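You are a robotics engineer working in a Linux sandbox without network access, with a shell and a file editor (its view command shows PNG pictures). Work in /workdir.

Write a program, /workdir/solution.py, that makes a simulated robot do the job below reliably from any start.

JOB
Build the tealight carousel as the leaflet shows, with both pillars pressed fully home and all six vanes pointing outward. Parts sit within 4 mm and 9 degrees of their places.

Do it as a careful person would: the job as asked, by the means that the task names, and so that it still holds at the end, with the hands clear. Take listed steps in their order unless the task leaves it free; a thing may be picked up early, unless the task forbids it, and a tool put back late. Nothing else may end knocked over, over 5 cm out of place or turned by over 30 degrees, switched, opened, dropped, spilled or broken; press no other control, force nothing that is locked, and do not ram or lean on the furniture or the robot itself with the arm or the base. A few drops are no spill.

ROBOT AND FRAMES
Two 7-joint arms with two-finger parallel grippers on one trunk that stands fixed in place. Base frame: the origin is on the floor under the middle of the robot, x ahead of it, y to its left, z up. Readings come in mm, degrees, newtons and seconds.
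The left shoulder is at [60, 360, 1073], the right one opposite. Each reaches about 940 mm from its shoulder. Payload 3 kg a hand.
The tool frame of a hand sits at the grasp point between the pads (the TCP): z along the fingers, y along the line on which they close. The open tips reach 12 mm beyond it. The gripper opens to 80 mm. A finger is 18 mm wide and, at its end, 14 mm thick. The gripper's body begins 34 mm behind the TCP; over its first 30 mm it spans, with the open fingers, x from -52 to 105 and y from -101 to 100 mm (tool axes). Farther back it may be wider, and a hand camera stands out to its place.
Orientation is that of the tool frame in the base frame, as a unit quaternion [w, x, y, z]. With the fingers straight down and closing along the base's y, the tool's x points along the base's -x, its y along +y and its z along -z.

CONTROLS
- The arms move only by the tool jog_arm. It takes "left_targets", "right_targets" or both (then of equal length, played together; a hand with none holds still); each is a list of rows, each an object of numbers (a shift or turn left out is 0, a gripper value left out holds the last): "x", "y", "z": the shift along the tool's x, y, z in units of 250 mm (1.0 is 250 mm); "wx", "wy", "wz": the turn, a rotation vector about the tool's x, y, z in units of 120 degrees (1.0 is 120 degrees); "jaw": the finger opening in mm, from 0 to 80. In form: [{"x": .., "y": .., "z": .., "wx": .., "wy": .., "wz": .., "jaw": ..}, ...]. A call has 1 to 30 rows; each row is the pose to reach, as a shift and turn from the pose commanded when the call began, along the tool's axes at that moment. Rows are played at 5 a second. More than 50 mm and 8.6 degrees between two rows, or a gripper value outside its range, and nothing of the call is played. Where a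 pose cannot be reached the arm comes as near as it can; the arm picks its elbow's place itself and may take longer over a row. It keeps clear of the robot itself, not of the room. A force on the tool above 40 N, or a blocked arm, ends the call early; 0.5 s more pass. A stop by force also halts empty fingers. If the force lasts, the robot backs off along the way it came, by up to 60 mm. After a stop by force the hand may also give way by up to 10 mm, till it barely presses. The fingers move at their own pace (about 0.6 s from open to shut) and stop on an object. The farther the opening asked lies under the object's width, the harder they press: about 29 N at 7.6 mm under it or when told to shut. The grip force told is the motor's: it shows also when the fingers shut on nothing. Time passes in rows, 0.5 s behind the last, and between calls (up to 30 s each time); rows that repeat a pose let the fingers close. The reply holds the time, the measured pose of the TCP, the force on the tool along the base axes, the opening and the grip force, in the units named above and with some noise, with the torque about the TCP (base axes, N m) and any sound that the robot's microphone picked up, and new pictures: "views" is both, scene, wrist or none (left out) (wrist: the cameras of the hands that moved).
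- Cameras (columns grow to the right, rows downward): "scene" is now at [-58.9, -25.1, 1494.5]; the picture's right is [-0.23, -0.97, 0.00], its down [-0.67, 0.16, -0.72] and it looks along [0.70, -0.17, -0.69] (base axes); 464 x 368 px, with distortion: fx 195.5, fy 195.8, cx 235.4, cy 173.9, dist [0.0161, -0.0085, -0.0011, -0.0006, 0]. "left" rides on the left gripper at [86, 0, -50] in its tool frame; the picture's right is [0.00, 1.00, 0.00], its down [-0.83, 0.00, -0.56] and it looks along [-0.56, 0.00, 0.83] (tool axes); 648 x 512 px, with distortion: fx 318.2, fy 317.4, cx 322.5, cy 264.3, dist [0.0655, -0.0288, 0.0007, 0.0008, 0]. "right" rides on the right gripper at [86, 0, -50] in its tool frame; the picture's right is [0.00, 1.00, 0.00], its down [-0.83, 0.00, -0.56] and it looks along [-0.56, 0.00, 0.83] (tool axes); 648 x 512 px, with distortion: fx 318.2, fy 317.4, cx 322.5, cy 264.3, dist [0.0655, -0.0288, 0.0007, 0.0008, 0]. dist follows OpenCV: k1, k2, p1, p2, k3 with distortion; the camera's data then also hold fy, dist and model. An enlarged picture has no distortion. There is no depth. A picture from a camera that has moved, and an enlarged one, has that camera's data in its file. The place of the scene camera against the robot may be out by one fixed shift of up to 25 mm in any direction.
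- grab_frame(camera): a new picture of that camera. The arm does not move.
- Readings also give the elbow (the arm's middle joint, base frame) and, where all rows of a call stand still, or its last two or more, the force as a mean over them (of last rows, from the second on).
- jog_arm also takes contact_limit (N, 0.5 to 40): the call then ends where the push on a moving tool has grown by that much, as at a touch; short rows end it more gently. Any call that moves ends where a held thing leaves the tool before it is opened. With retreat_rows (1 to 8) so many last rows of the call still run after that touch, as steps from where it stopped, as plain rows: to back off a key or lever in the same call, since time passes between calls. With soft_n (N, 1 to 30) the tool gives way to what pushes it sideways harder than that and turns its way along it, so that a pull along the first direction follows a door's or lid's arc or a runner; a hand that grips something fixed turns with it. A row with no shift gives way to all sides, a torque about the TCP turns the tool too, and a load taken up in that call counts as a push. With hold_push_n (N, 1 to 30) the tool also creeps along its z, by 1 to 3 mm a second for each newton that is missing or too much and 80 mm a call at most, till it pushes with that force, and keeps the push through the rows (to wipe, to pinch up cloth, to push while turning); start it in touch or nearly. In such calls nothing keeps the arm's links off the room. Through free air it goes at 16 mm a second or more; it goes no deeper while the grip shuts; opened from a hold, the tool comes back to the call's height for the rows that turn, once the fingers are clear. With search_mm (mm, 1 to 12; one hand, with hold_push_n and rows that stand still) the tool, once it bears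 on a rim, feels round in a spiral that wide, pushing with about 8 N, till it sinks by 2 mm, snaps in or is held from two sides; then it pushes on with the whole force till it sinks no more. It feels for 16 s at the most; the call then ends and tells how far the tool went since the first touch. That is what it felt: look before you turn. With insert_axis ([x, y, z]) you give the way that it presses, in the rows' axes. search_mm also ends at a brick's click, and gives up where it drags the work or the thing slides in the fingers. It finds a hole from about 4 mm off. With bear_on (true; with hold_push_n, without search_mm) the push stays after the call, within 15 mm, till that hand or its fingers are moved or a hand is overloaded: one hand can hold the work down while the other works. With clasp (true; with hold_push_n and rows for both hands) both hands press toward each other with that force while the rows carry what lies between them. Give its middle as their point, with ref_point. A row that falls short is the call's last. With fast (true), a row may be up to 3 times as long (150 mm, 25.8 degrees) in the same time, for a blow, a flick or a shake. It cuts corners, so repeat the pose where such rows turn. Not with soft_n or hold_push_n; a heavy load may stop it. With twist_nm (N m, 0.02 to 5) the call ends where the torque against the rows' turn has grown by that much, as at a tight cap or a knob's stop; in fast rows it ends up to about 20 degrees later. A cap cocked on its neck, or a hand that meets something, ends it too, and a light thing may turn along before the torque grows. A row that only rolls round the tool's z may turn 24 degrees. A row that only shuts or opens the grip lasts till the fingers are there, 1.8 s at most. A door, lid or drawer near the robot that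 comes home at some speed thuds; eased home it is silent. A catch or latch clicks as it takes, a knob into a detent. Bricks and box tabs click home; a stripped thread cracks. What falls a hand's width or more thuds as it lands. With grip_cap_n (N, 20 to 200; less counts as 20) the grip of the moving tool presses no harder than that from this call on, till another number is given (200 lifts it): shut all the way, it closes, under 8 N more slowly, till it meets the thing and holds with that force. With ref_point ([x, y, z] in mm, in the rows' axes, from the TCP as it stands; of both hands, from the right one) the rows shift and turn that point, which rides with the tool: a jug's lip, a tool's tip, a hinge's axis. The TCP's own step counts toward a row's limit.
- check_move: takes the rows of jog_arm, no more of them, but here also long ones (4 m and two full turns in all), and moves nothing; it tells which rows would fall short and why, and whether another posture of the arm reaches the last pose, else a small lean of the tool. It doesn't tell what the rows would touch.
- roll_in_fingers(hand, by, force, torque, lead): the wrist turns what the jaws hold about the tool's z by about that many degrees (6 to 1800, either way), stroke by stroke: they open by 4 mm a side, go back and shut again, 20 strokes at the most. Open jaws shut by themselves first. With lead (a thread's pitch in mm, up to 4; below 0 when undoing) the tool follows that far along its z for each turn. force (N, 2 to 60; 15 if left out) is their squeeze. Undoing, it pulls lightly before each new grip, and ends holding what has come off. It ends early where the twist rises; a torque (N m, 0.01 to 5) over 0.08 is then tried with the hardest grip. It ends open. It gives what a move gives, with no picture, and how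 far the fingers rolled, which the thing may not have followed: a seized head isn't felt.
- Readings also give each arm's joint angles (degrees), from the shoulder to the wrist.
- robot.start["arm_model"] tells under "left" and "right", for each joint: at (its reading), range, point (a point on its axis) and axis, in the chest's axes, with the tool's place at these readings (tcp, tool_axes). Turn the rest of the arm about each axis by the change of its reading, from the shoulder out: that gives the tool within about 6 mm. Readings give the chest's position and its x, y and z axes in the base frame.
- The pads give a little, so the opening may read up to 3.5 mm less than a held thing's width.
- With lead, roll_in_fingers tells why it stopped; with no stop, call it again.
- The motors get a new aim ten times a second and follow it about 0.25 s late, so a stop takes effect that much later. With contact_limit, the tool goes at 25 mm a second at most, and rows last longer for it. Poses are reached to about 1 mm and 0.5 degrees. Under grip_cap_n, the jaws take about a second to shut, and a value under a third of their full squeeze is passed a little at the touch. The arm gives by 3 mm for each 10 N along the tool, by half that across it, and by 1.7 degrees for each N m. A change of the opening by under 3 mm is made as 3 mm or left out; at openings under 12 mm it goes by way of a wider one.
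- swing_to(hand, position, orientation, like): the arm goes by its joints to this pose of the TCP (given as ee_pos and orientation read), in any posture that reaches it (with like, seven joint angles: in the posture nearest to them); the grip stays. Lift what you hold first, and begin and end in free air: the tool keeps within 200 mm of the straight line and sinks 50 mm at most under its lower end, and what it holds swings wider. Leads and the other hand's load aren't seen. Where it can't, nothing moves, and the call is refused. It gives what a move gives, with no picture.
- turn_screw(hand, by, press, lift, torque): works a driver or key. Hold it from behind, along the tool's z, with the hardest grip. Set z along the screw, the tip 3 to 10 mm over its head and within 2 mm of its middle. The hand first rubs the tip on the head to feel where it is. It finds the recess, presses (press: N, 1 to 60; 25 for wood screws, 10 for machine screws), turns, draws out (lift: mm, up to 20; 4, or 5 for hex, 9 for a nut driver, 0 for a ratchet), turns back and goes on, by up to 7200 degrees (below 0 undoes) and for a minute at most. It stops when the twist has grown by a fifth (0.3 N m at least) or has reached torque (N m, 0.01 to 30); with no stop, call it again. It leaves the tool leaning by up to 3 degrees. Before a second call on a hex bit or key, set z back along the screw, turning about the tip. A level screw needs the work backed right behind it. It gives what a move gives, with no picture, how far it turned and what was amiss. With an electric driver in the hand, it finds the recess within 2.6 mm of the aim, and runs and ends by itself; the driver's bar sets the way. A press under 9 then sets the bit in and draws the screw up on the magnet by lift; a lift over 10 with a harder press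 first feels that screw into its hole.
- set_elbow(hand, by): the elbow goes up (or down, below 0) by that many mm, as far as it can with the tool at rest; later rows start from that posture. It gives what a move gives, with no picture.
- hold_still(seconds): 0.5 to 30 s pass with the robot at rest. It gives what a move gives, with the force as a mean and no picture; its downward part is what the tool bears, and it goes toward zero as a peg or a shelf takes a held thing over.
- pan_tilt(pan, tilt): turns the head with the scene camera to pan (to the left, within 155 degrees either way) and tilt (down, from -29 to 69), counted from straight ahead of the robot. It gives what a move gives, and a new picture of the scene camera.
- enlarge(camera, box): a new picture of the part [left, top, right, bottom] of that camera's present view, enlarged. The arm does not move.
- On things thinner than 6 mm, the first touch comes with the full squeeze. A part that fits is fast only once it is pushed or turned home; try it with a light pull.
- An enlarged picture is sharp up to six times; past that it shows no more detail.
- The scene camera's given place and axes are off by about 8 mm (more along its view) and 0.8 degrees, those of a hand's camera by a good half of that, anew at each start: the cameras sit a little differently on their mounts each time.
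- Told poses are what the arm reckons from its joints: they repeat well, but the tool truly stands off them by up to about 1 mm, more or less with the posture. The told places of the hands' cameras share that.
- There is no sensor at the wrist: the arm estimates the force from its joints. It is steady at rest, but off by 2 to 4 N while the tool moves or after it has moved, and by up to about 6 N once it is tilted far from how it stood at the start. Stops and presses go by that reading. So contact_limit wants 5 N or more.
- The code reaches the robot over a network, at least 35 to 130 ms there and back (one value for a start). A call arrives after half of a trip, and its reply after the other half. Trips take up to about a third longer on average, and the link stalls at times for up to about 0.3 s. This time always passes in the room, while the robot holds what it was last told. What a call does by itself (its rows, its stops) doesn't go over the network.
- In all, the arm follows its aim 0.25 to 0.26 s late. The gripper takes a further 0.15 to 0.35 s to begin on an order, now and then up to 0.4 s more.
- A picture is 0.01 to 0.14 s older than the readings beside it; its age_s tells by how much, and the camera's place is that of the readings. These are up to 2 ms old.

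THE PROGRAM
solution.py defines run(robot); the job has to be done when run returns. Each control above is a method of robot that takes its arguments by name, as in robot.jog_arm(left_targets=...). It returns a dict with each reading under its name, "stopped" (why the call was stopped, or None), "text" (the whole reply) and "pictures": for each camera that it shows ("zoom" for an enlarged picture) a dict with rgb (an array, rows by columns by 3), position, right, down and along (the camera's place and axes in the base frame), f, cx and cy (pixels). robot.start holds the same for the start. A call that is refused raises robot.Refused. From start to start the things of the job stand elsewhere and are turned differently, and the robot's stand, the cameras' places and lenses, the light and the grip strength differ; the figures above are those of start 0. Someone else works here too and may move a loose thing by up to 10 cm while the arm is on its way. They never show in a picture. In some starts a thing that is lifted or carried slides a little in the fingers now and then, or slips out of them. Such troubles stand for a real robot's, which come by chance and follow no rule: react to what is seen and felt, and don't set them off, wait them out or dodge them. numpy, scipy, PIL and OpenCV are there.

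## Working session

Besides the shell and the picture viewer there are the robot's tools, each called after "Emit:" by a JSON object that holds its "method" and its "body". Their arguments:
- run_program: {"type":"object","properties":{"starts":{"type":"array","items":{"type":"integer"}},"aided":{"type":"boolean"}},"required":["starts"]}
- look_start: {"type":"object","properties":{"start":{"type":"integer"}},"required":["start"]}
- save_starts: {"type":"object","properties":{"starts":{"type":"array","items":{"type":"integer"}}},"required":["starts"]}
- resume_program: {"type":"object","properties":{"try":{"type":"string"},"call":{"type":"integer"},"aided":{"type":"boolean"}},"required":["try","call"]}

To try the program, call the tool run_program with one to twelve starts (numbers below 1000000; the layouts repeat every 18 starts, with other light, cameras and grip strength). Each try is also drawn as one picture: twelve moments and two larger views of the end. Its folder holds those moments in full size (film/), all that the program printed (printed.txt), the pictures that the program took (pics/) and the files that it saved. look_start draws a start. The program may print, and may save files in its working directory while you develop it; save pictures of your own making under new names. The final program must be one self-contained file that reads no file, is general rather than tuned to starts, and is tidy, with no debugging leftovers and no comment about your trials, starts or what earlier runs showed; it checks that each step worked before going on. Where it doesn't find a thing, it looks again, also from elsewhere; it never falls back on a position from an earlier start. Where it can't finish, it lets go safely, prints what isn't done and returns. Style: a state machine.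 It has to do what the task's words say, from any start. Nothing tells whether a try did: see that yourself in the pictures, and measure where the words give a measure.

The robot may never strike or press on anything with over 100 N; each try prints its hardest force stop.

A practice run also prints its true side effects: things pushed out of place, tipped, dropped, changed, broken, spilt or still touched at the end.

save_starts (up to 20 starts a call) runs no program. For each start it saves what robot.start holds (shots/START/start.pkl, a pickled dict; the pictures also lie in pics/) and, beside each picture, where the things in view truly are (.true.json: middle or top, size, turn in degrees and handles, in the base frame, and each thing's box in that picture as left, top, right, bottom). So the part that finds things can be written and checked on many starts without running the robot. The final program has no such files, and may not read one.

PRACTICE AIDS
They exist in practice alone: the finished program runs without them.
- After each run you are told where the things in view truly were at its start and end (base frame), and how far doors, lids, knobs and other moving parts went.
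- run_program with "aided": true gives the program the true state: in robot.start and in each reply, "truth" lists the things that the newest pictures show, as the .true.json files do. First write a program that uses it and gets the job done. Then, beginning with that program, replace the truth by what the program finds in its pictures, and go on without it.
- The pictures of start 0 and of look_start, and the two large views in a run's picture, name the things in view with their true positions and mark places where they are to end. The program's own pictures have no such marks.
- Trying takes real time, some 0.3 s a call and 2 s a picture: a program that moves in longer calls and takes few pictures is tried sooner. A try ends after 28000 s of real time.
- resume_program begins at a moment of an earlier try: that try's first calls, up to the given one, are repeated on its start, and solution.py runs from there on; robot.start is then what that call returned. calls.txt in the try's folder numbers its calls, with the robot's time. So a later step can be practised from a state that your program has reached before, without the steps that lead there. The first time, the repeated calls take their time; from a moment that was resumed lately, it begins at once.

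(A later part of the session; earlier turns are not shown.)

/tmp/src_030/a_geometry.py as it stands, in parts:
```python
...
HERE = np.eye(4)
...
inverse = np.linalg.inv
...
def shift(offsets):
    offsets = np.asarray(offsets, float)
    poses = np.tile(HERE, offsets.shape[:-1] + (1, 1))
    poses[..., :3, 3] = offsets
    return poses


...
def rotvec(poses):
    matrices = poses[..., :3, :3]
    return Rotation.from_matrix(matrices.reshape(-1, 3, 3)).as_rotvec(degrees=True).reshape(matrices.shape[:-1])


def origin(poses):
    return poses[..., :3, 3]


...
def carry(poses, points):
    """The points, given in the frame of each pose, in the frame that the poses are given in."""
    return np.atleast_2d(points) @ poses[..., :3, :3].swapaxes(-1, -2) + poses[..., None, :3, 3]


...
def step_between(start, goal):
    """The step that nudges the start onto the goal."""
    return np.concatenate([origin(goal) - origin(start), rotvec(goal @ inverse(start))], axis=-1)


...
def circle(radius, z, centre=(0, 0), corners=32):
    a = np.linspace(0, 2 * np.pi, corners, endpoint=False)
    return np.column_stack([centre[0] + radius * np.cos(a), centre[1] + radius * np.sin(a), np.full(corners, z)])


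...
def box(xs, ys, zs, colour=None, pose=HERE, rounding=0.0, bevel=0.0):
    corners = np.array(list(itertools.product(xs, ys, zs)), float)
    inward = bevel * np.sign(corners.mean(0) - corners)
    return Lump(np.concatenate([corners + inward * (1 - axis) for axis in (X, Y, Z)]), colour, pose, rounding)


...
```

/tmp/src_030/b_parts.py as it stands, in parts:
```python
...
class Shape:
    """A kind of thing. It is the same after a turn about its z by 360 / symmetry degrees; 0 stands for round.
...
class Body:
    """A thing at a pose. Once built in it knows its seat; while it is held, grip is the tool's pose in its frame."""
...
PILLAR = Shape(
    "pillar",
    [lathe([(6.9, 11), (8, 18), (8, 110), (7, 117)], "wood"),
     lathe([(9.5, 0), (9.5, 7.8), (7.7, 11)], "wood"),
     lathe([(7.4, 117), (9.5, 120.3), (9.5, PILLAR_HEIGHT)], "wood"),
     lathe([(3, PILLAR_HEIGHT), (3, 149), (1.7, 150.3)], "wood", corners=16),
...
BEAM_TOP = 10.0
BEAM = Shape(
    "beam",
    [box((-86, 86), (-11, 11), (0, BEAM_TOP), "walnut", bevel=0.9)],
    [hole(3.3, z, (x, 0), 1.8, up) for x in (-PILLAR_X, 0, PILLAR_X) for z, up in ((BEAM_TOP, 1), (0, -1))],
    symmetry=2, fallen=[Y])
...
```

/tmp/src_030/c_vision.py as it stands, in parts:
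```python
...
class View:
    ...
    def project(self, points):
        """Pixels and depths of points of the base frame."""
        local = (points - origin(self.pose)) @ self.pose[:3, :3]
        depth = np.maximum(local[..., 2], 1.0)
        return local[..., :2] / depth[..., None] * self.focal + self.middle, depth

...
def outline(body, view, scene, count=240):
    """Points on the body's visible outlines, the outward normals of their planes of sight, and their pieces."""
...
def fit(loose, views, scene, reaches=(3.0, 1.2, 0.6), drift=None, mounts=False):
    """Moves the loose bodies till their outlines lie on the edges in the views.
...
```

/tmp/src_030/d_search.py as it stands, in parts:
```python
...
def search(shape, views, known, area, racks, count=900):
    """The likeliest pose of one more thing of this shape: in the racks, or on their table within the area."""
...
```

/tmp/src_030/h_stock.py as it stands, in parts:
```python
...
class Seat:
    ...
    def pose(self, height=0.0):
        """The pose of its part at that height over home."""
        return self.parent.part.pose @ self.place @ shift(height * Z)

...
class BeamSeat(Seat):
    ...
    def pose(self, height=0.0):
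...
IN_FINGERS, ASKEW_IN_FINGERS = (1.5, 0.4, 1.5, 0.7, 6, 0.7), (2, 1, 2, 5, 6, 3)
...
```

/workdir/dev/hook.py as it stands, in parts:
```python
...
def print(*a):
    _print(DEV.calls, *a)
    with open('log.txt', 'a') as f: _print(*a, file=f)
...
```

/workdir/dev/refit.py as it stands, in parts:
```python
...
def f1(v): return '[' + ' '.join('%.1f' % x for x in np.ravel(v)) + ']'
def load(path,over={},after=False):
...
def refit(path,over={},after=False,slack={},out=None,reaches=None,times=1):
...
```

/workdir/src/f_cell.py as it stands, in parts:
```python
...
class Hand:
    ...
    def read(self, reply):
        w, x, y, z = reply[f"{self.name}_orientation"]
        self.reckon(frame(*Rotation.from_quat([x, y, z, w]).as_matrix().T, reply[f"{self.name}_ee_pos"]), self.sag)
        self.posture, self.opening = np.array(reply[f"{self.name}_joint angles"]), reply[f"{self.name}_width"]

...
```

View /workdir/dev/mont.png

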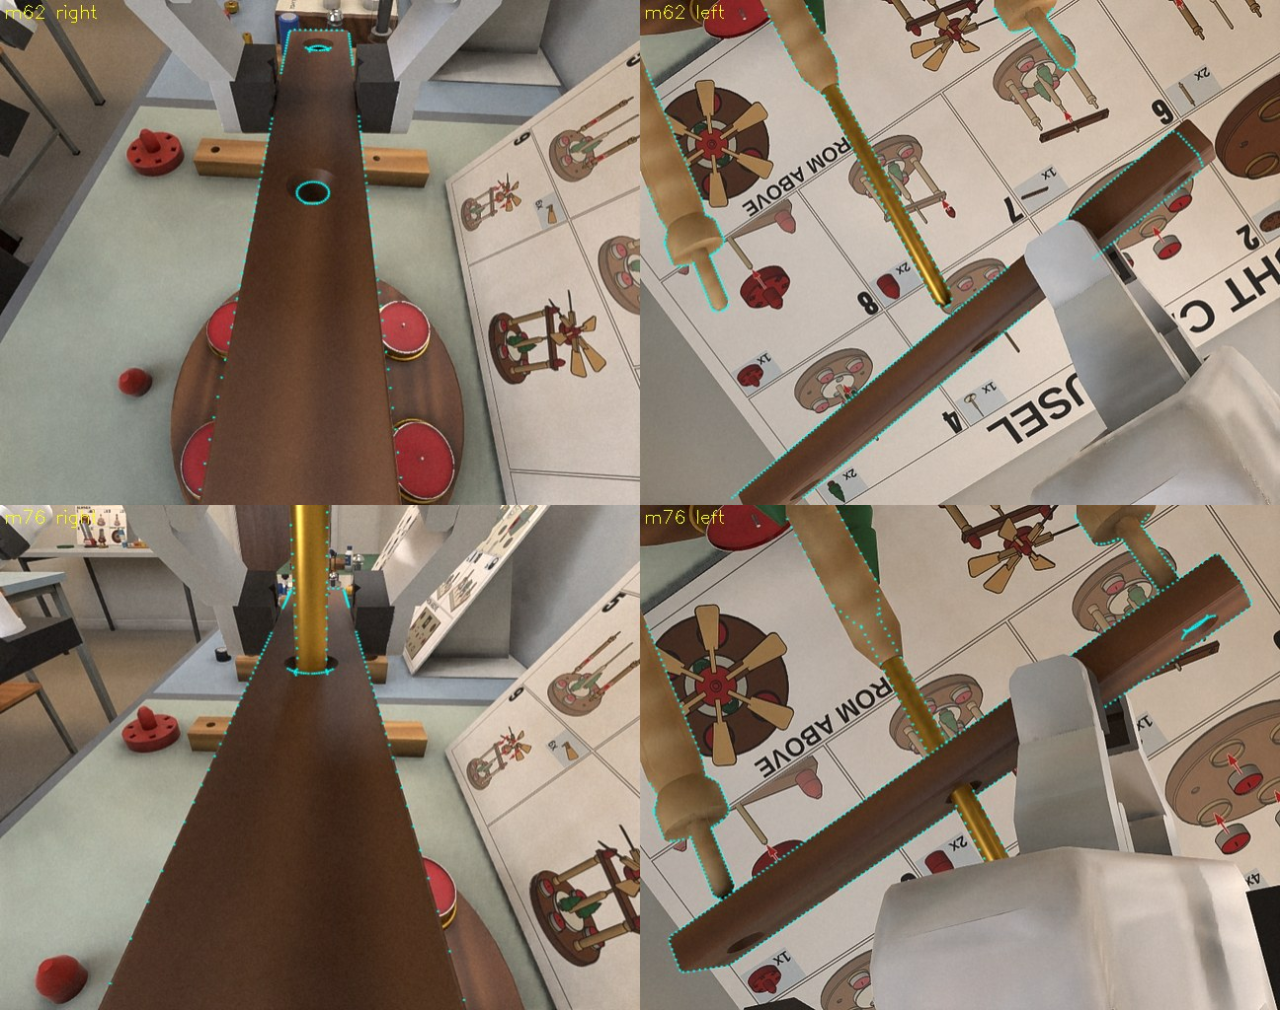

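```bash
cd /workdir && cat src/c_vision.py; grep -n "def catch_up" -A32 src/d_search.py
```

```text
# ---------------------------------------------------------------------------------------------------------------------
# Vision: fitting the models to the edges in pictures
# ---------------------------------------------------------------------------------------------------------------------

CONTRAST = np.array([[1 / 3, 1, 0], [1 / 3, -1, 1], [1 / 3, 0, -1]], np.float32) * np.float32([1, 2, 2])
# The support that is granted to a body whose outline is hidden.
UNSEEN = 0.62
KINDRED = {"wood": "warm", "walnut": "warm", "brass": "warm", "white": "grey"}


def ramp(values, low, high):
    return np.clip((values - low) / (high - low), 0, 1)


def chroma(rgb):
    return -np.diff(np.log(rgb + 3), axis=-1)


def colour_shares(rgb, cast):
    """How much each pixel is of each colour, from 0 to 1. The cast is the chroma that the camera gives to the mat."""
    a, b = np.moveaxis(chroma(rgb) - cast, -1, 0)
    red, green = ramp(a - 1.2 * np.maximum(b, 0), 0.3, 0.5), ramp(-a, 0.16, 0.32)
    warm = ramp(a + b, 0.23, 0.39) * (1 - red) * (1 - green)
    walnut = warm * ramp(a - b, 0.04, 0.13)
    grey = 1 - np.maximum(np.maximum(red, green), warm)
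    return {"red": red, "green": green, "warm": warm, "walnut": walnut, "wood": warm - walnut, "grey": grey,
            "brass": warm * ramp(b, 0.37, 0.57), "white": grey * ramp(a, 0.01, 0.045)}


class View:
    """A picture without distortion, with the pose of its camera and the hands as they stood when it was taken."""

    def __init__(self, picture, pose, hand, cast, blockers=()):
        self.rgb = picture["rgb"].astype(np.float32)
        self.focal, self.middle = picture["f"], np.array([picture["cx"], picture["cy"]])
        self.size = np.array(self.rgb.shape[1::-1])
        self.pose, self.hand, self.cast, self.blockers = pose, hand, cast, list(blockers)
        self.pads = None

    def shares(self):
        """The picture's colours, with white and black told from the mat by their brightness."""
        rgb = cv2.GaussianBlur(self.rgb, (0, 0), 1.0 if self.focal > 600 else 0.6)
        shares, light = colour_shares(rgb, self.cast), rgb.mean(2)
        mat = np.median(light[shares["grey"] >= np.percentile(shares["grey"], 80)])
        white, black = shares["white"] * (light > 1.12 * mat), light < 0.45 * mat
        return dict(shares, white=white, black=black, brass=shares["wood"])

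    def project(self, points):
        """Pixels and depths of points of the base frame."""
        local = (points - origin(self.pose)) @ self.pose[:3, :3]
        depth = np.maximum(local[..., 2], 1.0)
        return local[..., :2] / depth[..., None] * self.focal + self.middle, depth

    def shows(self, pixels, border=0):
        return ((pixels >= border) & (pixels <= self.size - 1 - border)).all(-1)


def sample(image, pixels):
    """The image's values at an N x M x 2 array of pixels."""
    return cv2.remap(image, pixels.astype(np.float32), None, cv2.INTER_LINEAR, borderMode=cv2.BORDER_REPLICATE)


def lumps_on_rays(eye, points, bodies):
    """Yields body, lump and where each ray enters and leaves it, for the lumps that come near any of the rays."""
    rays = unit(points - eye)
    for body in bodies:
        if length(np.cross(rays, body.centre - eye)).min() < body.shape.radius:
            back = inverse(body.pose)
            local_eye, local_points = carry(back, eye)[0], carry(back, points)
            local_rays = rays @ body.pose[:3, :3]
            for lump in body.shape.lumps:
                near = length(np.cross(local_rays, lump.centre - local_eye)) < lump.radius
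                if near.any():
                    enter, leave = np.ones(len(points)), np.zeros(len(points))
                    enter[near], leave[near] = lump.crossing(local_eye, local_points[near])
                    yield body, lump, enter, leave


def outline(body, view, scene, count=240):
    """Points on the body's visible outlines, the outward normals of their planes of sight, and their pieces."""
    eye = carry(inverse(body.pose), origin(view.pose))[0]
    pieces = body.shape.pieces
    edges, owners = [], []
    for i, piece in enumerate(pieces):
        sight = eye - piece.edges[:, 0]
        if isinstance(piece, Mark):
            seen = ((sight * piece.must_face).sum(1) > 0) & ((sight * piece.must_not_face).sum(1) < 0)
            seen &= angle(sight, -piece.must_not_face[0]) < (75 if piece.colour == "shade" else 85)
        else:
            seen = (sight[:, None] * piece.edge_normals).sum(-1).prod(1) < 0
        edges.append(piece.edges[seen])
        owners += [i] * seen.sum()
    edges, owners = np.concatenate(edges), np.array(owners, int)
    if not len(edges):
        return edges[:, 0], edges[:, 1], owners
    span = length(np.cross(unit(edges[:, 0] - eye), unit(edges[:, 1] - eye)))
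    span *= np.array([(sum(span[owners == i]) + 1e-6) ** -0.3 for i in range(len(pieces))])[owners]
    at = np.interp((np.arange(count) + 0.5) / count * span.sum(), np.append(0, span.cumsum()), np.arange(len(span) + 1))
    edges, owners = edges[at.astype(int)], owners[at.astype(int)]
    points = edges[:, 0] + (at % 1)[:, None] * (edges[:, 1] - edges[:, 0])
    normals = unit(np.cross(edges[:, 0] - eye, edges[:, 1] - eye))
    inside = np.array([piece.centre for piece in pieces])[owners] - eye
    normals *= -np.sign((normals * inside).sum(1))[:, None]
    colours = body.shape.colours[owners]

    world = carry(body.pose, points)
    keep = view.shows(view.project(world)[0], 6)
    beside = carry(body.pose, points + 0.4 * normals)
    marked = np.array([isinstance(piece, Mark) for piece in pieces])[owners]
    others = [other for other in scene if other is not body] + view.blockers
    for other, lump, enter, leave in lumps_on_rays(origin(view.pose), beside, [body] + others):
        crossed = (leave > enter) & ~(marked & (lump is body.shape.lumps[0]) & (other is body))
        keep &= ~(crossed & (enter < 0.998)) & ~(crossed & (colours == lump.colour) & (other is body))
    return points[keep], normals[keep], owners[keep]


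def edge_candidates(view, points, normals, colours, reach, count=4):
    """For each outline point, the likeliest edges within reach: their planes of sight (camera axes) and scores."""
    pixels, depth = view.project(points)
    across = unit((normals @ view.pose[:3, :3])[:, :2])
    along = across[:, ::-1] * (1, -1)
    wanted = reach * view.focal / np.median(depth)
    pitch = max(1.0, wanted / 24)
    steps = np.arange(-int(wanted / pitch) - 8, int(wanted / pitch) + 9) * pitch
    lines = pixels[:, None] + steps[:, None] * across[:, None]
    rgb = sum(sample(view.rgb, lines + k * pitch * along[:, None]) for k in (-2, -1, 0, 1, 2)) / 5
    tones = rgb @ CONTRAST
    slope = ndimage.gaussian_filter1d(tones, 1.2, axis=1, order=1)
    size = length(slope)
    grain = np.median(size)
    strength = np.maximum(size - grain, 0) / (ndimage.uniform_filter1d(tones[..., 0], 7, axis=1) + 15)
    score = strength / (strength + 0.04) * side_agreement(view, rgb, slope, colours)
    before, after = np.roll(size, 1, 1), np.roll(size, -1, 1)
    score *= (size >= before) & (size > after) & view.shows(lines, 2)
    score[:, :6] = score[:, -6:] = 0
    offset = steps + pitch * 0.5 * (after - before) / np.maximum(2 * size - before - after, 1e-6)
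    best = np.argsort(-score, axis=1)[:, :count]
    score, offset = np.take_along_axis(score, best, 1), np.take_along_axis(offset, best, 1)
    found = pixels[:, None] + np.where(score > 0, offset, 0)[..., None] * across[:, None] - view.middle
    planes = np.dstack([np.repeat(across[:, None], count, 1), -(found * across[:, None]).sum(-1) / view.focal])
    return unit(planes), score


def side_agreement(view, rgb, slope, colours):
    """How well the colours on the two sides of each spot on the lines suit the edge of a piece of its colour."""
    shares = colour_shares(rgb, view.cast)
    agreement = np.ones(rgb.shape[:2])
    for colour in set(colours):
        rows = colours == colour
        if colour in ("shade", "black"):
            agreement[rows] = np.where(slope[rows, :, 0] > 0, 1.0, 0.1)
        elif colour != "metal":
            own = ndimage.uniform_filter1d(shares[colour][rows], 3, axis=1)
            kin = ndimage.uniform_filter1d(shares[KINDRED.get(colour, colour)][rows], 3, axis=1)
            agreement[rows] = (0.15 + 0.85 * np.roll(kin, 3, 1)) * (1 - 0.6 * np.roll(own, -4, 1))
    return agreement


def fit(loose, views, scene, reaches=(3.0, 1.2, 0.6), drift=None, mounts=False):
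    """Moves the loose bodies till their outlines lie on the edges in the views.

    loose maps each body to how far it may be off: along and about the axes of its pivot. drift gives, for each hand,
    how far its pictures may have been taken from their told poses. With mounts, one common correction of each hand's
    camera is found as well. Returns for each body the share of its outline that was found, and these corrections.
    """
    bodies = list(loose)
    hands = sorted({view.hand for view in views}) if mounts else []
    drift = drift or {}
    spreads = [loose[body] for body in bodies] + [(6, 6, 6, 0.8, 0.8, 0.8)] * len(hands)
    spreads += [drift.get(view.hand, 0.2) * np.array([1, 1, 1, 0.15, 0.15, 0.15]) for view in views]
    stiffness = 1 / np.square(np.array(spreads, float).ravel())
    x = np.zeros((len(spreads), 6))
    blocks = [[len(bodies) + len(hands) + j] + [len(bodies) + i for i, hand in enumerate(hands) if hand == view.hand]
              for j, view in enumerate(views)]
    pivots, view_starts = [body.pivot for body in bodies], [view.pose for view in views]
    body_starts = [inverse(body.pivot) @ body.pose for body in bodies]
    for reach in reaches:
        matches = []
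        for (i, body), (j, view) in itertools.product(enumerate(bodies), enumerate(views)):
            if body.shape is OPEN_PADS and body is not view.pads:
                continue
            points, normals, owners = outline(body, view, scene)
            if len(points) > 5:
                world, normals = carry(body.pose, points), normals @ body.pose[:3, :3].T
                colours = body.shape.colours[owners]
                matches.append((i, j, points) + edge_candidates(view, world, normals, colours, reach))
        for width in reach * np.array([0.7, 0.5, 0.35, 0.25, 0.25]):
            curvature, pull = np.diag(stiffness), stiffness * x.ravel()
            found, wanted = np.zeros((2, len(bodies)))
            for i, j, points, planes, scores in matches:
                body, view = bodies[i], views[j]
                world = carry(body.pose, points)
                local = (world - origin(view.pose)) @ view.pose[:3, :3]
                pixel = np.median(local[:, 2]) / view.focal
                errors = (planes * local[:, None]).sum(-1)
                weights = scores / (1 + np.square(errors / max(width, 0.6 * pixel))) ** 2
                rows = np.arange(len(points)), weights.argmax(1)
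                error, weight, plane = errors[rows], weights[rows], planes[rows]
                normal = plane @ view.pose[:3, :3].T @ pivots[i][:3, :3]
                lever = carry(inverse(pivots[i]), world) - x[i, :3]
                of_body = np.hstack([normal, np.radians(np.cross(lever, normal))])
                of_view = -np.hstack([plane, np.radians(np.cross(local, plane))])
                jacobian = np.hstack([of_body] + [of_view] * len(blocks[j]))
                index = (6 * np.array([i] + blocks[j])[:, None] + np.arange(6)).ravel()
                weighted = jacobian.T * weight / np.square(0.3 + 1.5 * pixel)
                curvature[np.ix_(index, index)] += weighted @ jacobian
                pull[index] += weighted @ error
                found[i] += ((np.abs(error) < 0.3 + pixel) * np.minimum(scores[rows] / 0.3, 1)).sum()
                wanted[i] += len(points)
            x -= np.linalg.solve(curvature, pull).reshape(-1, 6)
            for i, body in enumerate(bodies):
                body.move_to(pivots[i] @ nudged(HERE, x[i]) @ body_starts[i], bodies)
            for j, view in enumerate(views):
                view.pose = view_starts[j] @ nudged(HERE, x[blocks[j]].sum(0))
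    for view, pose in zip(views, view_starts):
        view.fitted, view.pose = view.pose, pose
    support = dict(zip(bodies, (found + 20 * UNSEEN) / (wanted + 20)))
    return support, {hand: nudged(HERE, x[len(bodies) + i]) for i, hand in enumerate(hands)}
128:def catch_up(body, slack, views, scene, drift):
129-    """Moves the body to where it fits clearly better, in case it has slipped or spun farther than one fit reaches."""
130-    start, pivot, finds = body.pose, body.pivot, []
131-    steps = RANDOM.uniform(-1, 1, (48, 6)) * np.linspace(1.5, 8, 48)[:, None] * slack * (np.array(slack) >= 1)
132-    if body.grip is not None:
133-        steps = np.vstack([np.outer(np.arange(6, 31, 6), (-pivot[2, 0], 0, -pivot[2, 2], 0, 0, 0)), steps])
134-    if body.seat and body.shape in SPINNERS:
135-        most = 180 if body.markers else 180 / body.shape.symmetry
136-        steps = np.outer(sorted(np.arange(6 - most, most, 12), key=abs), (0, 0, 0, 0, 0, 1))
137-    for count, step in enumerate(np.vstack([np.zeros(6), steps])):
138-        body.move_to(pivot @ nudged(HERE, step) @ inverse(pivot) @ start)
139-        support = fit({body: np.multiply(slack, 2)}, views, scene, (4.0, 1.5, 0.8), drift)[0][body]
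140-        if body.markers:
141-            markers = {Body(marker.shape, marker.pose): (1, 1, 1, 2, 2, 2) for marker in body.markers}
142-            others = [other for other in scene if other not in body.markers] + list(markers)
143-            support = (support + np.mean(list(fit(markers, views, others, (4.0, 1.5), drift)[0].values()))) / 2
144-        finds.append((support - 0.05 * (count > 0), body.pose if count else start))
145-        if max(find[0] for find in finds) > (0.55 if body.shape is BASE else 0.78):
146-            break
147-    body.move_to(max(finds, key=lambda find: find[0])[1])
148-
149-
150-def camera_error(bodies, views, scene, offsets):
151-    """The correction of the views' camera, near one of the offsets, that lays the bodies' outlines on the edges."""
152-    told, tries = [view.pose for view in views], []
153-    for offset in offsets:
154-        for view, pose in zip(views, told):
155-            view.pose = pose @ shift(offset)
156-        support, errors = fit(dict.fromkeys(bodies, FIXED), views, scene, (4.0, 2.0, 1.0), mounts=True)
157-        tries.append((np.mean(list(support.values())) - length(offset) / 500, shift(offset) @ errors[views[0].hand]))
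158-    error = max(tries, key=lambda tried: tried[0])[1]
159-    for view, pose in zip(views, told):
160-        view.pose = pose @ error
```

```bash
cd /workdir && cat > dev/t82.py <<'E'
exec(open('/workdir/dev/refit.py').read())
for f in sys.argv[1:]:
    print(f)
    for dx in (0,-9,-6,-3,3,6,9):
        loose,views,scene,d=load(f,after=True)
        beam=[b for b in loose if b.shape is BEAM][0]; p0=beam.pose
        if beam.grip is None: continue
        beam.pose=p0@shift(dx*X); beam.grip=inverse(beam.pose)@p0@beam.grip
        for _ in range(2): s=fit({beam:np.multiply(IN_FINGERS,2)},views,scene,(4.0,1.5,0.8),d['drift'])[0][beam]
        s2=fit(loose,views,scene,d['reaches'],d['drift'])[0]
        print('   ',dx,'%.2f'%s,f1(step_between(HERE,inverse(p0)@beam.pose)),' '.join('%.2f'%v for v in s2.values()))
E
python3 dev/t82.py runs/032_start39/m0{57,59,60,62,73,76}.pkl
```

```text
runs/032_start39/m057.pkl
    0 0.88 [-0.0 -0.0 -0.0 -0.3 0.0 -0.0] 0.88
    -9 0.64 [-10.1 -0.0 -0.0 0.0 -0.1 0.0] 0.63
    -6 0.88 [-0.0 -0.0 -0.0 -0.2 0.0 -0.0] 0.88
    -3 0.88 [-0.0 -0.0 -0.0 -0.3 0.0 -0.0] 0.88
    3 0.88 [-0.0 -0.0 -0.0 -0.3 0.0 -0.0] 0.88
    6 0.63 [5.9 0.1 0.5 0.0 1.7 -0.4] 0.63
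    9 0.62 [5.8 0.1 0.4 0.1 1.7 -0.4] 0.61
runs/032_start39/m059.pkl
    0 0.87 [-1.3 -0.1 -0.4 -0.8 -0.0 -0.0] 0.91 0.83 0.91 0.84
    -9 0.86 [-1.7 -0.1 -0.5 -0.9 -0.0 -0.0] 0.91 0.83 0.91 0.84
    -6 0.87 [-1.5 -0.1 -0.4 -0.9 -0.0 -0.0] 0.91 0.83 0.91 0.84
    -3 0.87 [-1.4 -0.1 -0.4 -0.9 -0.0 -0.0] 0.91 0.83 0.91 0.84
    3 0.88 [-0.6 -0.1 -0.3 -0.6 0.0 -0.0] 0.91 0.83 0.91 0.85
    6 0.88 [-0.1 -0.1 -0.1 -0.6 0.0 -0.0] 0.91 0.83 0.91 0.85
    9 0.83 [0.3 -0.0 0.2 -0.5 0.0 -0.0] 0.91 0.83 0.91 0.85
runs/032_start39/m060.pkl
    0 0.74 [-0.2 -0.1 -0.2 -0.5 0.0 -0.0] 0.92 0.82 0.91 0.82
    -9 0.55 [-9.5 -0.1 -0.2 -0.5 0.0 -0.0] 0.92 0.81 0.91 0.72
    -6 0.81 [-0.6 -0.1 -0.3 -0.5 0.0 -0.0] 0.92 0.82 0.91 0.83
    -3 0.81 [-0.5 -0.1 -0.2 -0.5 0.0 -0.0] 0.92 0.82 0.91 0.83
    3 0.85 [-0.2 -0.1 -0.2 -0.4 0.0 -0.0] 0.92 0.81 0.91 0.82
    6 0.82 [-0.1 -0.1 -0.1 -0.4 0.0 -0.0] 0.92 0.81 0.91 0.83
    9 0.52 [6.0 -0.1 -0.2 -0.7 0.0 -0.0] 0.92 0.81 0.91 0.69
runs/032_start39/m062.pkl
    0 0.88 [-0.2 0.0 -0.1 0.1 0.0 0.0] 0.92 0.83 0.90 0.87
    -9 0.75 [-10.4 0.1 0.0 0.1 0.0 0.1] 0.92 0.83 0.90 0.75
    -6 0.88 [-0.4 0.0 -0.2 0.1 0.0 0.0] 0.92 0.83 0.90 0.88
    -3 0.88 [-0.4 0.0 -0.2 0.1 0.0 0.0] 0.92 0.83 0.90 0.87
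    3 0.88 [-0.2 0.0 -0.1 0.1 0.0 0.0] 0.92 0.83 0.90 0.87
    6 0.88 [-0.2 0.0 -0.1 0.1 0.0 0.0] 0.92 0.83 0.90 0.87
    9 0.86 [-0.1 0.0 -0.1 0.1 0.0 0.0] 0.92 0.83 0.90 0.87
runs/032_start39/m073.pkl
    0 0.82 [-0.1 -0.0 -0.0 0.0 -0.0 -0.0] 0.92 0.85 0.91 0.79
    -9 0.82 [-0.1 -0.0 -0.0 0.0 -0.0 -0.0] 0.92 0.85 0.91 0.79
    -6 0.82 [-0.1 -0.0 -0.0 0.0 -0.0 -0.0] 0.92 0.85 0.91 0.79
    -3 0.82 [-0.1 -0.0 -0.0 0.0 -0.0 -0.0] 0.92 0.85 0.91 0.79
    3 0.82 [-0.1 0.0 -0.0 0.0 -0.0 -0.0] 0.92 0.85 0.91 0.79
    6 0.82 [-0.1 0.0 -0.0 0.1 -0.0 -0.0] 0.92 0.85 0.91 0.79
    9 0.82 [-0.1 0.0 -0.0 0.1 -0.0 -0.0] 0.92 0.85 0.91 0.79
runs/032_start39/m076.pkl
    0 0.87 [0.1 0.0 0.0 -0.0 0.0 -0.0] 0.74 0.85 0.89 0.86
    -9 0.77 [-6.2 0.0 -0.0 -0.1 -0.0 -0.1] 0.74 0.85 0.89 0.76
    -6 0.87 [0.1 0.0 0.0 -0.0 0.0 -0.0] 0.74 0.85 0.89 0.86
    -3 0.87 [0.1 0.0 0.0 -0.0 0.0 -0.0] 0.74 0.85 0.89 0.86
    3 0.87 [0.1 0.0 0.0 0.0 0.0 -0.0] 0.74 0.85 0.89 0.86
    6 0.87 [0.1 0.0 0.0 0.0 0.0 -0.0] 0.74 0.85 0.89 0.86
    9 0.71 [1.3 0.0 0.1 -0.1 0.1 -0.0] 0.73 0.72 0.89 0.87
```

```bash
cd /workdir && cat > dev/t83.py <<'E'
exec(open('/workdir/dev/refit.py').read())
rows=[]
for f in sys.argv[1:]:
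    loose,views,scene,d=load(f,after=True); fit(loose,views,scene,(1.2,0.6),d['drift']); ims=[]
    for v in views:
        v.pose=v.fitted; im=np.clip(v.rgb[...,::-1]*1.6,0,255).astype('u1').copy()
        for b in loose:
            pts=outline(b,v,scene,100)[0]
            if len(pts):
                for x,y in v.project(carry(b.pose,pts))[0]: cv2.circle(im,(int(x*16),int(y*16)),10,(255,255,0),-1,cv2.LINE_AA,4)
        ims.append(cv2.resize(im[::-1,::-1],(648,512)))
        print(v.hand,f1(origin(v.pose)),v.focal)
    rows.append(np.hstack(ims))
    for b in loose: print(b.shape.name,f1(origin(b.pose)),f1(rotvec(b.pose)))
cv2.imwrite('dev/mont.png',np.vstack(rows))
E
python3 dev/t83.py runs/032_start39/m0{59,73}.pkl
```

```text
right [824.8 -306.2 1042.5] 344.5
left [571.5 -195.6 993.1] 699.0
turntable [818.7 -257.4 743.9] [0.1 -0.5 3.3]
pillar [813.6 -185.6 763.8] [-0.1 0.1 -86.7]
pillar [822.5 -329.3 763.3] [-0.3 0.1 -86.4]
beam [818.8 -261.1 976.4] [-1.2 0.9 -85.9]
right [824.0 -318.7 989.2] 327.0
left [571.6 -195.9 993.0] 795.2
turntable [818.9 -257.4 744.0] [-0.1 -1.3 6.7]
pillar [813.9 -185.5 763.6] [0.1 0.0 -86.7]
pillar [822.4 -329.3 763.1] [0.0 -0.1 -86.4]
beam [818.4 -257.8 956.6] [0.2 0.0 -86.8]
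```

View /workdir/dev/mont.png

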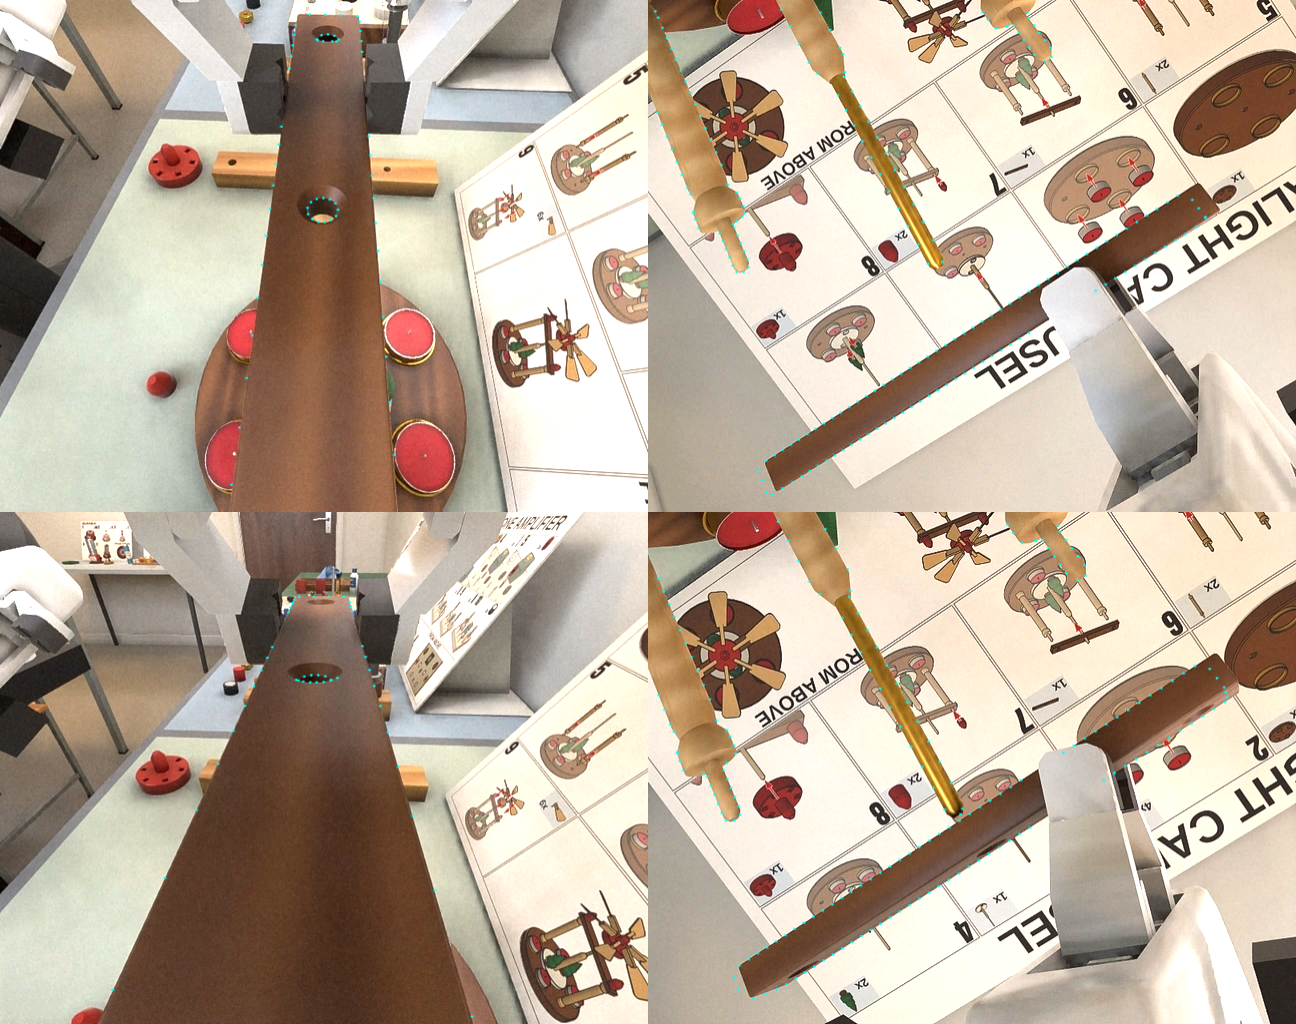

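```bash
cd /workdir && cat > dev/t84.py <<'E'
exec(open('/workdir/dev/refit.py').read())
import re
def rel(loose):
    beam=[b for b in loose if b.shape is BEAM][0]; pins=np.mean([carry(b.pose,150*Z)[0] for b in loose if b.shape is PILLAR],0)
    return carry(inverse(beam.pose),pins)[0]
for d in sorted(glob.glob('runs/032_start*')+glob.glob('runs/029_start*')):
    ms=re.findall(r'm(\d\d\d) turn .*\| beam',open(d+'/log.txt').read())
    log=open(d+'/log.txt').read().split('\n'); idx=[i for i,l in enumerate(log) if re.search(r'm\d\d\d turn .*\| beam',l)]
    mends=[re.search(r'\[.*\]',l)[0] for l in log[idx[0]-1:idx[-1]] if 'mend' in l]
    stops=sum('STOP' in l for l in log[idx[0]:idx[-1]])
    out=[]
    for m in (ms[0],ms[-2]):
        f=d+'/m%s.pkl'%m; loose,views,scene,dd=load(f,after=True); r0=rel(loose); res=[]
        for off in [(0,0,0),(4,0,0),(-4,0,0),(3,0,2.5),(-3,0,-2.5)]:
            loose,views,scene,dd=load(f,after=True); beam=[b for b in loose if b.shape is BEAM][0]
            S=shift(beam.pose[:3,:3]@off); beam.pose=S@beam.pose; views[0].pose=S@views[0].pose
            fit(loose,views,scene,np.geomspace(float(sys.argv[1]),0.6,int(sys.argv[2])),dd['drift']); res.append(f1(rel(loose)-r0))
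        out.append(' '.join(res))
    print(d[5:],len(ms),'stops',stops,mends); print('     ',out[0]); print('     ',out[1])
E
timeout 560 python3 dev/t84.py 7 5 | sed 's/-0\.0/0/g;s/0\.0/0/g'
```

```text
Traceback (most recent call last):
  File "/workdir/dev/t84.py", line 9, in <module>
    mends=[re.search(r'\[.*\]',l)[0] for l in log[idx[0]-1:idx[-1]] if 'mend' in l]
                                                  ~~~^^^
IndexError: list index out of range
```

```bash
cd /workdir && sed -i 's/^    mends=/    if not idx: continue\n    mends=/' dev/t84.py && timeout 560 python3 dev/t84.py 7 5 | sed 's/-0\.0/0/g;s/0\.0/0/g'
```

```text
029_start21 4 stops 0 []
      [0 0.3 0] [-3.5 0.2 0] [3.7 0.4 -0.1] [-0.4 0.5 -1.1] [0.1 0.1 0.5]
      [0 0 0] [-1.8 -0.5 0.2] [2.8 0.2 -0.1] [0.1 0.5 -0.9] [0.1 -0.4 0.3]
029_start23 4 stops 0 ['[-0.1 1.4 -2.1]']
      [0.1 0.7 0] [-4.3 0.7 -0.1] [3.7 0.6 -0.1] [0.1 0.9 -1.0] [0.3 -0.3 0.8]
      [0 0 0] [-2.3 0 0] [2.6 0.6 -0.4] [-0.3 0.1 -1.0] [-0.1 -0.6 0.5]
029_start25 6 stops 0 []
      [0.1 0.4 0] [-3.5 0.4 0.1] [4.0 0.3 0.1] [-1.6 0.4 -1.9] [0.5 0.6 0.9]
      [0 0 0] [-2.3 -0.2 0.2] [2.5 0 0.1] [-0.9 0.3 -1.4] [-0.2 -0.9 0.6]
029_start26 4 stops 0 []
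      [0.3 1.2 0.2] [-4.1 1.1 0.1] [3.3 0.9 0] [-2.6 1.1 -2.2] [0.5 0.8 0.9]
      [0 0.3 0] [-0.2 0.2 0.1] [3.1 0.2 0] [-0.1 0.2 -1.5] [0.1 0.1 0.2]
029_start28 5 stops 0 []
      [0.1 1.0 0] [-3.4 1.0 0.1] [4.0 0.9 0] [-1.4 0.8 -1.9] [0.7 1.4 1.1]
      [0.1 0.1 0] [-2.2 -0.1 0.2] [4.1 0 0] [-0.1 0.1 -1.2] [0.1 -0.5 0.5]
029_start30 4 stops 0 []
      [0.4 -0.4 0.2] [-3.8 -0.4 0.1] [4.2 -0.4 0.1] [-1.8 -0.2 -2.1] [2.5 -0.5 1.9]
      [0 -0.1 0] [-2.3 0 0.3] [3.1 0 0.1] [-0.4 0.1 -1.3] [0.6 0.4 0.8]
029_start31 10 stops 0 ['[-2.5 0.2 0]', '[2.7 1.6 -1.6]', '[-0.2 -1.8 1.7]']
      [0 0.1 0] [-3.7 0 0] [4.3 0 0] [0 0 -0.9] [1.9 0.2 1.3]
      [-0.1 -0.1 0] [-0.7 -0.3 0.1] [0.6 0.1 0] [-0.5 0.3 -1.1] [-0.4 -0.6 0.3]
029_start35 4 stops 0 []
      [0.2 0.6 0] [-4.3 0.6 0.1] [3.7 0.6 0] [-3.1 0.7 -2.0] [0.8 0.7 1.2]
      [0 0.1 0] [-1.2 0.1 0] [1.0 0.2 -0.1] [0 0.5 -0.8] [0.6 -0.1 0.2]
032_start36 4 stops 0 []
      [0 0.4 0.1] [-4.4 0.5 0.1] [3.6 0.5 0.1] [-3.7 0.6 -2.2] [4.9 0.9 1.2]
      [-0.1 0 0] [-1.8 0 0] [1.4 0.1 0.1] [-0.5 0 -1.6] [1.2 0.5 0.4]
032_start37 4 stops 0 []
      [0 0.2 0] [-4.0 0.3 0] [3.9 0.2 0] [-0.7 0.8 -1.2] [0.6 0.3 1.1]
      [0 0 0] [-2.7 -0.4 0.2] [2.8 0.3 -0.3] [-0.6 0.6 -1.1] [0.3 -0.3 0.3]
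032_start38 5 stops 0 ['[0.2 1.4 -2.1]']
      [0.2 0.8 0.1] [-4.0 0.6 0.1] [2.8 0.9 -0.1] [-1.1 0.6 -1.5] [0.1 0.6 0.8]
      [0 0 0] [-2.2 -0.5 0.3] [1.5 0.5 -0.6] [-1.0 0.1 -1.6] [-0.1 -0.1 0.3]
032_start39 39 stops 14 ['[0.2 -2.1 -1.4]', '[-2.7 3.3 0.6]', '[-2.5 -0.1 0]', '[2.5 0.1 0]']
      [-0.1 0.4 0] [-4.0 0.4 0] [4.2 0.3 0.1] [-1.7 0.4 -1.7] [3.2 0.4 2.5]
      [0 -0.1 0] [-2.7 -0.2 -0.1] [0.4 0 0.1] [-1.4 -0.3 -2.4] [0.1 0.1 1.8]
032_start40 4 stops 0 []
      [0.1 0.6 0.1] [-3.9 0.5 0] [3.5 0.6 -0.1] [-0.5 0.6 -1.0] [0.3 0.8 0.4]
      [0 0.1 0] [-3.7 0 0] [3.8 0 0] [0 0.5 -0.9] [0.1 -0.1 0.2]
032_start42 4 stops 0 []
      [0 0 0] [-4.5 0.1 -0.1] [3.5 0.1 0] [-1.3 0.2 -1.3] [0 -0.4 0.7]
      [0 0.1 0] [-0.9 0.1 0.1] [1.2 0.1 -0.1] [0 0.4 -1.2] [0.2 0 0.3]
032_start45 5 stops 0 []
      [0 0.8 0.1] [-3.9 0.8 0.1] [4.0 0.7 0.1] [-2.0 0.6 -2.0] [0.1 0.8 0.8]
      [0 0 0] [-1.3 -0.4 0.1] [2.7 -0.1 -0.1] [0 0.3 -0.9] [0.1 -0.3 0.3]
032_start47 4 stops 0 []
      [-0.1 0.3 0] [-3.8 0.3 0] [4.2 0.3 0] [-1.8 0.7 -1.7] [3.1 0.4 2.5]
      [0 0 0] [-1.0 -0.5 0.2] [2.9 0.2 -0.2] [0.1 0.4 -1.0] [0 -0.7 1.0]
032_start49 5 stops 0 []
      [0.3 0.7 0.2] [-3.7 0.6 0.2] [2.9 0.5 0.3] [-2.2 0.7 -2.1] [1.3 0.5 1.0]
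      [0.1 0.1 0] [-1.4 -0.2 0.1] [0.8 0.3 -0.1] [-0.1 0.4 -1.1] [0 -0.5 0.5]
032_start50 4 stops 0 []
      [0 0.2 0] [-4.0 0.2 0] [3.7 0.2 0] [-0.5 0.2 -1.0] [0.1 -0.2 0.5]
      [0 0 0] [-2.8 -0.2 0.1] [3.3 0 -0.1] [0 0.5 -0.7] [0 -0.3 0.3]
```

```bash
cd /workdir && cat > dev/t85.py <<'E'
exec(open('/workdir/dev/refit.py').read())
import re
w=float(sys.argv[1])
B3=Shape("beam",[box(xs,(-11,11),(0,BEAM_TOP),"walnut",bevel=0.9) for xs in ((-85.5,85.5),(-86,-86+w),(86-w,86))],BEAM.marks,2)
for d in sorted(glob.glob('runs/032_start*')+glob.glob('runs/029_start*')):
    ms=re.findall(r'm(\d\d\d) turn .*\| beam',open(d+'/log.txt').read())
    if not ms: continue
    for m in (ms[0],ms[1],ms[-2]):
        f=d+'/m%s.pkl'%m; loose,views,scene,dd=load(f,after=True)
        fit(loose,views,scene,(1.2,0.6),dd['drift']); v=views[1]; v.pose=v.fitted
        beam=[b for b in loose if b.shape is BEAM][0]; scene.remove(beam); res=[]
        for x in (-6,-3,0,3,6):
            g=Body(B3,beam.pose@shift(x*X)); s=fit({g:(6,0.01,0.5,0.01,0.01,0.01)},[v],scene,(3.0,1.2,0.6))[0][g]
            res.append('%.2f %5.1f'%(s,carry(inverse(beam.pose),origin(g.pose))[0][0]))
        print(d[5:],m,' | '.join(res),np.bincount(outline(g,v,scene)[2])[:3])
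E
timeout 560 python3 dev/t85.py 2
```

```text
029_start21 056 0.80  -6.0 | 0.82  -3.3 | 0.92  -0.0 | 0.84   3.3 | 0.68   6.0 [154  16  21]
029_start21 057 0.80  -6.0 | 0.77  -3.0 | 0.91  -0.0 | 0.83   3.2 | 0.70   6.0 [147  17  18]
029_start21 058 0.60  -6.0 | 0.65  -3.0 | 0.87  -0.0 | 0.60   3.0 | 0.54   6.0 [91 14 14]
029_start23 064 0.82  -5.9 | 0.79  -2.9 | 0.95   0.1 | 0.87   3.2 | 0.73   6.1 [136  18  20]
029_start23 065 0.71  -5.9 | 0.71  -2.9 | 0.90   0.1 | 0.78   3.1 | 0.62   6.1 [113  15  17]
029_start23 066 0.59  -5.9 | 0.62  -2.9 | 0.75   0.1 | 0.68   3.1 | 0.53   6.1 [67 15 15]
029_start25 065 0.74  -6.0 | 0.71  -3.0 | 0.81   0.0 | 0.87   3.0 | 0.65   6.0 [148  16  20]
029_start25 066 0.74  -6.0 | 0.73  -3.0 | 0.92   0.0 | 0.85   3.0 | 0.71   6.0 [138  18  20]
029_start25 069 0.60  -6.0 | 0.64  -3.0 | 0.87   0.0 | 0.72   3.0 | 0.58   6.0 [91 14 16]
029_start26 061 0.86  -6.2 | 0.84  -3.2 | 0.65  -0.0 | 0.90   2.8 | 0.89   5.6 [157  16  20]
029_start26 062 0.43  -6.0 | 0.46  -2.8 | 0.48  -0.0 | 0.39   2.8 | 0.42   6.0 [154  16  20]
029_start26 063 0.75  -6.0 | 0.75  -3.0 | 0.95  -0.0 | 0.74   3.0 | 0.74   6.0 [140  17  19]
029_start28 063 0.78  -6.0 | 0.84  -3.0 | 0.94   0.0 | 0.90   3.0 | 0.80   6.0 [148  22  24]
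029_start28 064 0.73  -6.0 | 0.83  -3.0 | 0.89  -0.0 | 0.85   3.0 | 0.69   6.0 [151  19  21]
029_start28 066 0.68  -6.0 | 0.79  -3.0 | 0.92   0.0 | 0.80   3.0 | 0.63   6.0 [120  18  19]
029_start30 068 0.80  -6.0 | 0.81  -3.0 | 0.94   0.0 | 0.85   3.0 | 0.81   6.0 [154  22  19]
029_start30 069 0.71  -6.0 | 0.84  -3.0 | 0.86   0.0 | 0.78   3.0 | 0.75   6.0 [153  20  18]
029_start30 070 0.72  -6.0 | 0.74  -3.0 | 0.96   0.0 | 0.72   3.0 | 0.73   6.0 [139  18  17]
029_start31 063 0.51  -6.1 | 0.57  -2.8 | 0.63  -0.2 | 0.58   2.4 | 0.85   5.1 [150  15  21]
029_start31 064 0.51  -6.0 | 0.57  -2.8 | 0.61  -0.2 | 0.57   2.6 | 0.46   6.0 [151  16  21]
029_start31 071 0.56  -6.0 | 0.69  -2.9 | 0.88  -0.0 | 0.64   3.0 | 0.57   6.0 [93 14 16]
029_start35 057 0.71  -6.0 | 0.73  -3.0 | 0.84   0.0 | 0.70   3.0 | 0.72   6.0 [143  17  20]
029_start35 058 0.61  -6.0 | 0.68  -3.0 | 0.78   0.0 | 0.66   3.0 | 0.62   6.0 [110  15  14]
029_start35 059 0.60  -6.0 | 0.64  -3.0 | 0.84  -0.0 | 0.61   3.0 | 0.60   6.0 [91 14 15]
032_start36 065 0.72  -6.0 | 0.72  -3.0 | 0.86  -0.0 | 0.73   3.0 | 0.73   5.9 [154  19  18]
032_start36 066 0.70  -6.0 | 0.70  -3.0 | 0.81  -0.0 | 0.72   3.0 | 0.72   6.0 [153  19  18]
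032_start36 067 0.66  -6.0 | 0.66  -3.0 | 0.84  -0.1 | 0.65   3.0 | 0.62   6.0 [111  14  15]
032_start37 064 0.81  -6.0 | 0.79  -3.0 | 0.84  -0.0 | 0.85   2.9 | 0.75   6.0 [142  17  11]
032_start37 065 0.84  -6.0 | 0.75  -3.0 | 0.95   0.0 | 0.83   3.0 | 0.73   6.0 [139  18  15]
032_start37 066 0.65  -6.0 | 0.64  -3.0 | 0.88   0.0 | 0.62   3.0 | 0.62   6.0 [86 15  7]
032_start38 065 0.86  -6.1 | 0.90  -2.6 | 0.95   0.0 | 0.88   2.7 | 0.72   5.9 [142  18  22]
032_start38 066 0.82  -6.0 | 0.73  -3.0 | 0.93   0.0 | 0.86   2.8 | 0.72   6.0 [139  19  17]
032_start38 068 0.57  -6.0 | 0.61  -3.0 | 0.90   0.1 | 0.69   2.9 | 0.54   6.0 [68 15 15]
032_start39 059 0.82  -6.0 | 0.88  -2.9 | 0.85   0.4 | 0.77   3.1 | 0.74   6.1 [157  16  24]
032_start39 060 0.82  -6.2 | 0.82  -3.0 | 0.79   0.2 | 0.68   3.0 | 0.67   6.0 [150  17  21]
032_start39 102 0.62  -6.0 | 0.64  -3.0 | 0.88  -0.0 | 0.69   3.0 | 0.63   6.0 [108  14  16]
032_start40 061 0.89  -5.9 | 0.87  -2.5 | 0.96   0.0 | 0.89   2.5 | 0.80   5.8 [155  16  22]
032_start40 062 0.79  -6.0 | 0.87  -2.5 | 0.88   0.0 | 0.84   2.5 | 0.70   6.0 [152  17  19]
032_start40 063 0.80  -6.0 | 0.74  -3.0 | 0.96   0.0 | 0.74   3.0 | 0.72   6.0 [137  17  18]
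032_start42 060 0.50  -6.0 | 0.49  -3.0 | 0.59  -0.0 | 0.56   2.9 | 0.46   6.0 [155  16  20]
032_start42 061 0.51  -6.0 | 0.53  -3.0 | 0.64  -0.0 | 0.54   2.9 | 0.48   6.0 [143  18  20]
032_start42 062 0.62  -6.0 | 0.68  -3.0 | 0.88   0.0 | 0.65   3.0 | 0.61   6.0 [108  16  15]
032_start45 059 0.81  -5.9 | 0.83  -3.0 | 0.94  -0.0 | 0.89   3.3 | 0.79   6.1 [155  16  23]
032_start45 060 0.72  -6.0 | 0.76  -3.0 | 0.84  -0.0 | 0.76   3.1 | 0.67   6.0 [152  17  19]
032_start45 062 0.71  -6.0 | 0.73  -3.0 | 0.90  -0.0 | 0.70   3.0 | 0.66   6.0 [120  16  16]
032_start47 058 0.82  -6.0 | 0.79  -3.0 | 0.87  -0.0 | 0.78   3.0 | 0.77   6.0 [139  17   3]
032_start47 059 0.72  -6.0 | 0.74  -3.0 | 0.96   0.0 | 0.78   3.0 | 0.69   6.0 [140  19  21]
032_start47 060 0.61  -6.0 | 0.63  -3.0 | 0.88   0.0 | 0.57   3.0 | 0.55   6.0 [88 15 13]
032_start49 067 0.73  -6.0 | 0.80  -2.7 | 0.83  -0.0 | 0.82   2.7 | 0.82   5.4 [152  15  21]
032_start49 068 0.71  -6.1 | 0.84  -2.7 | 0.81   0.0 | 0.85   2.7 | 0.68   5.9 [148  16  22]
032_start49 070 0.59  -6.0 | 0.63  -3.0 | 0.85   0.1 | 0.75   2.8 | 0.56   6.0 [88 14 15]
032_start50 066 0.79  -6.0 | 0.83  -3.0 | 0.90   0.0 | 0.86   3.0 | 0.69   6.0 [155  16  22]
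032_start50 067 0.71  -6.0 | 0.79  -3.0 | 0.90   0.0 | 0.83   3.0 | 0.68   6.0 [149  18  22]
032_start50 068 0.61  -6.0 | 0.65  -3.0 | 0.87   0.0 | 0.66   3.0 | 0.57   6.0 [106  16  16]
```

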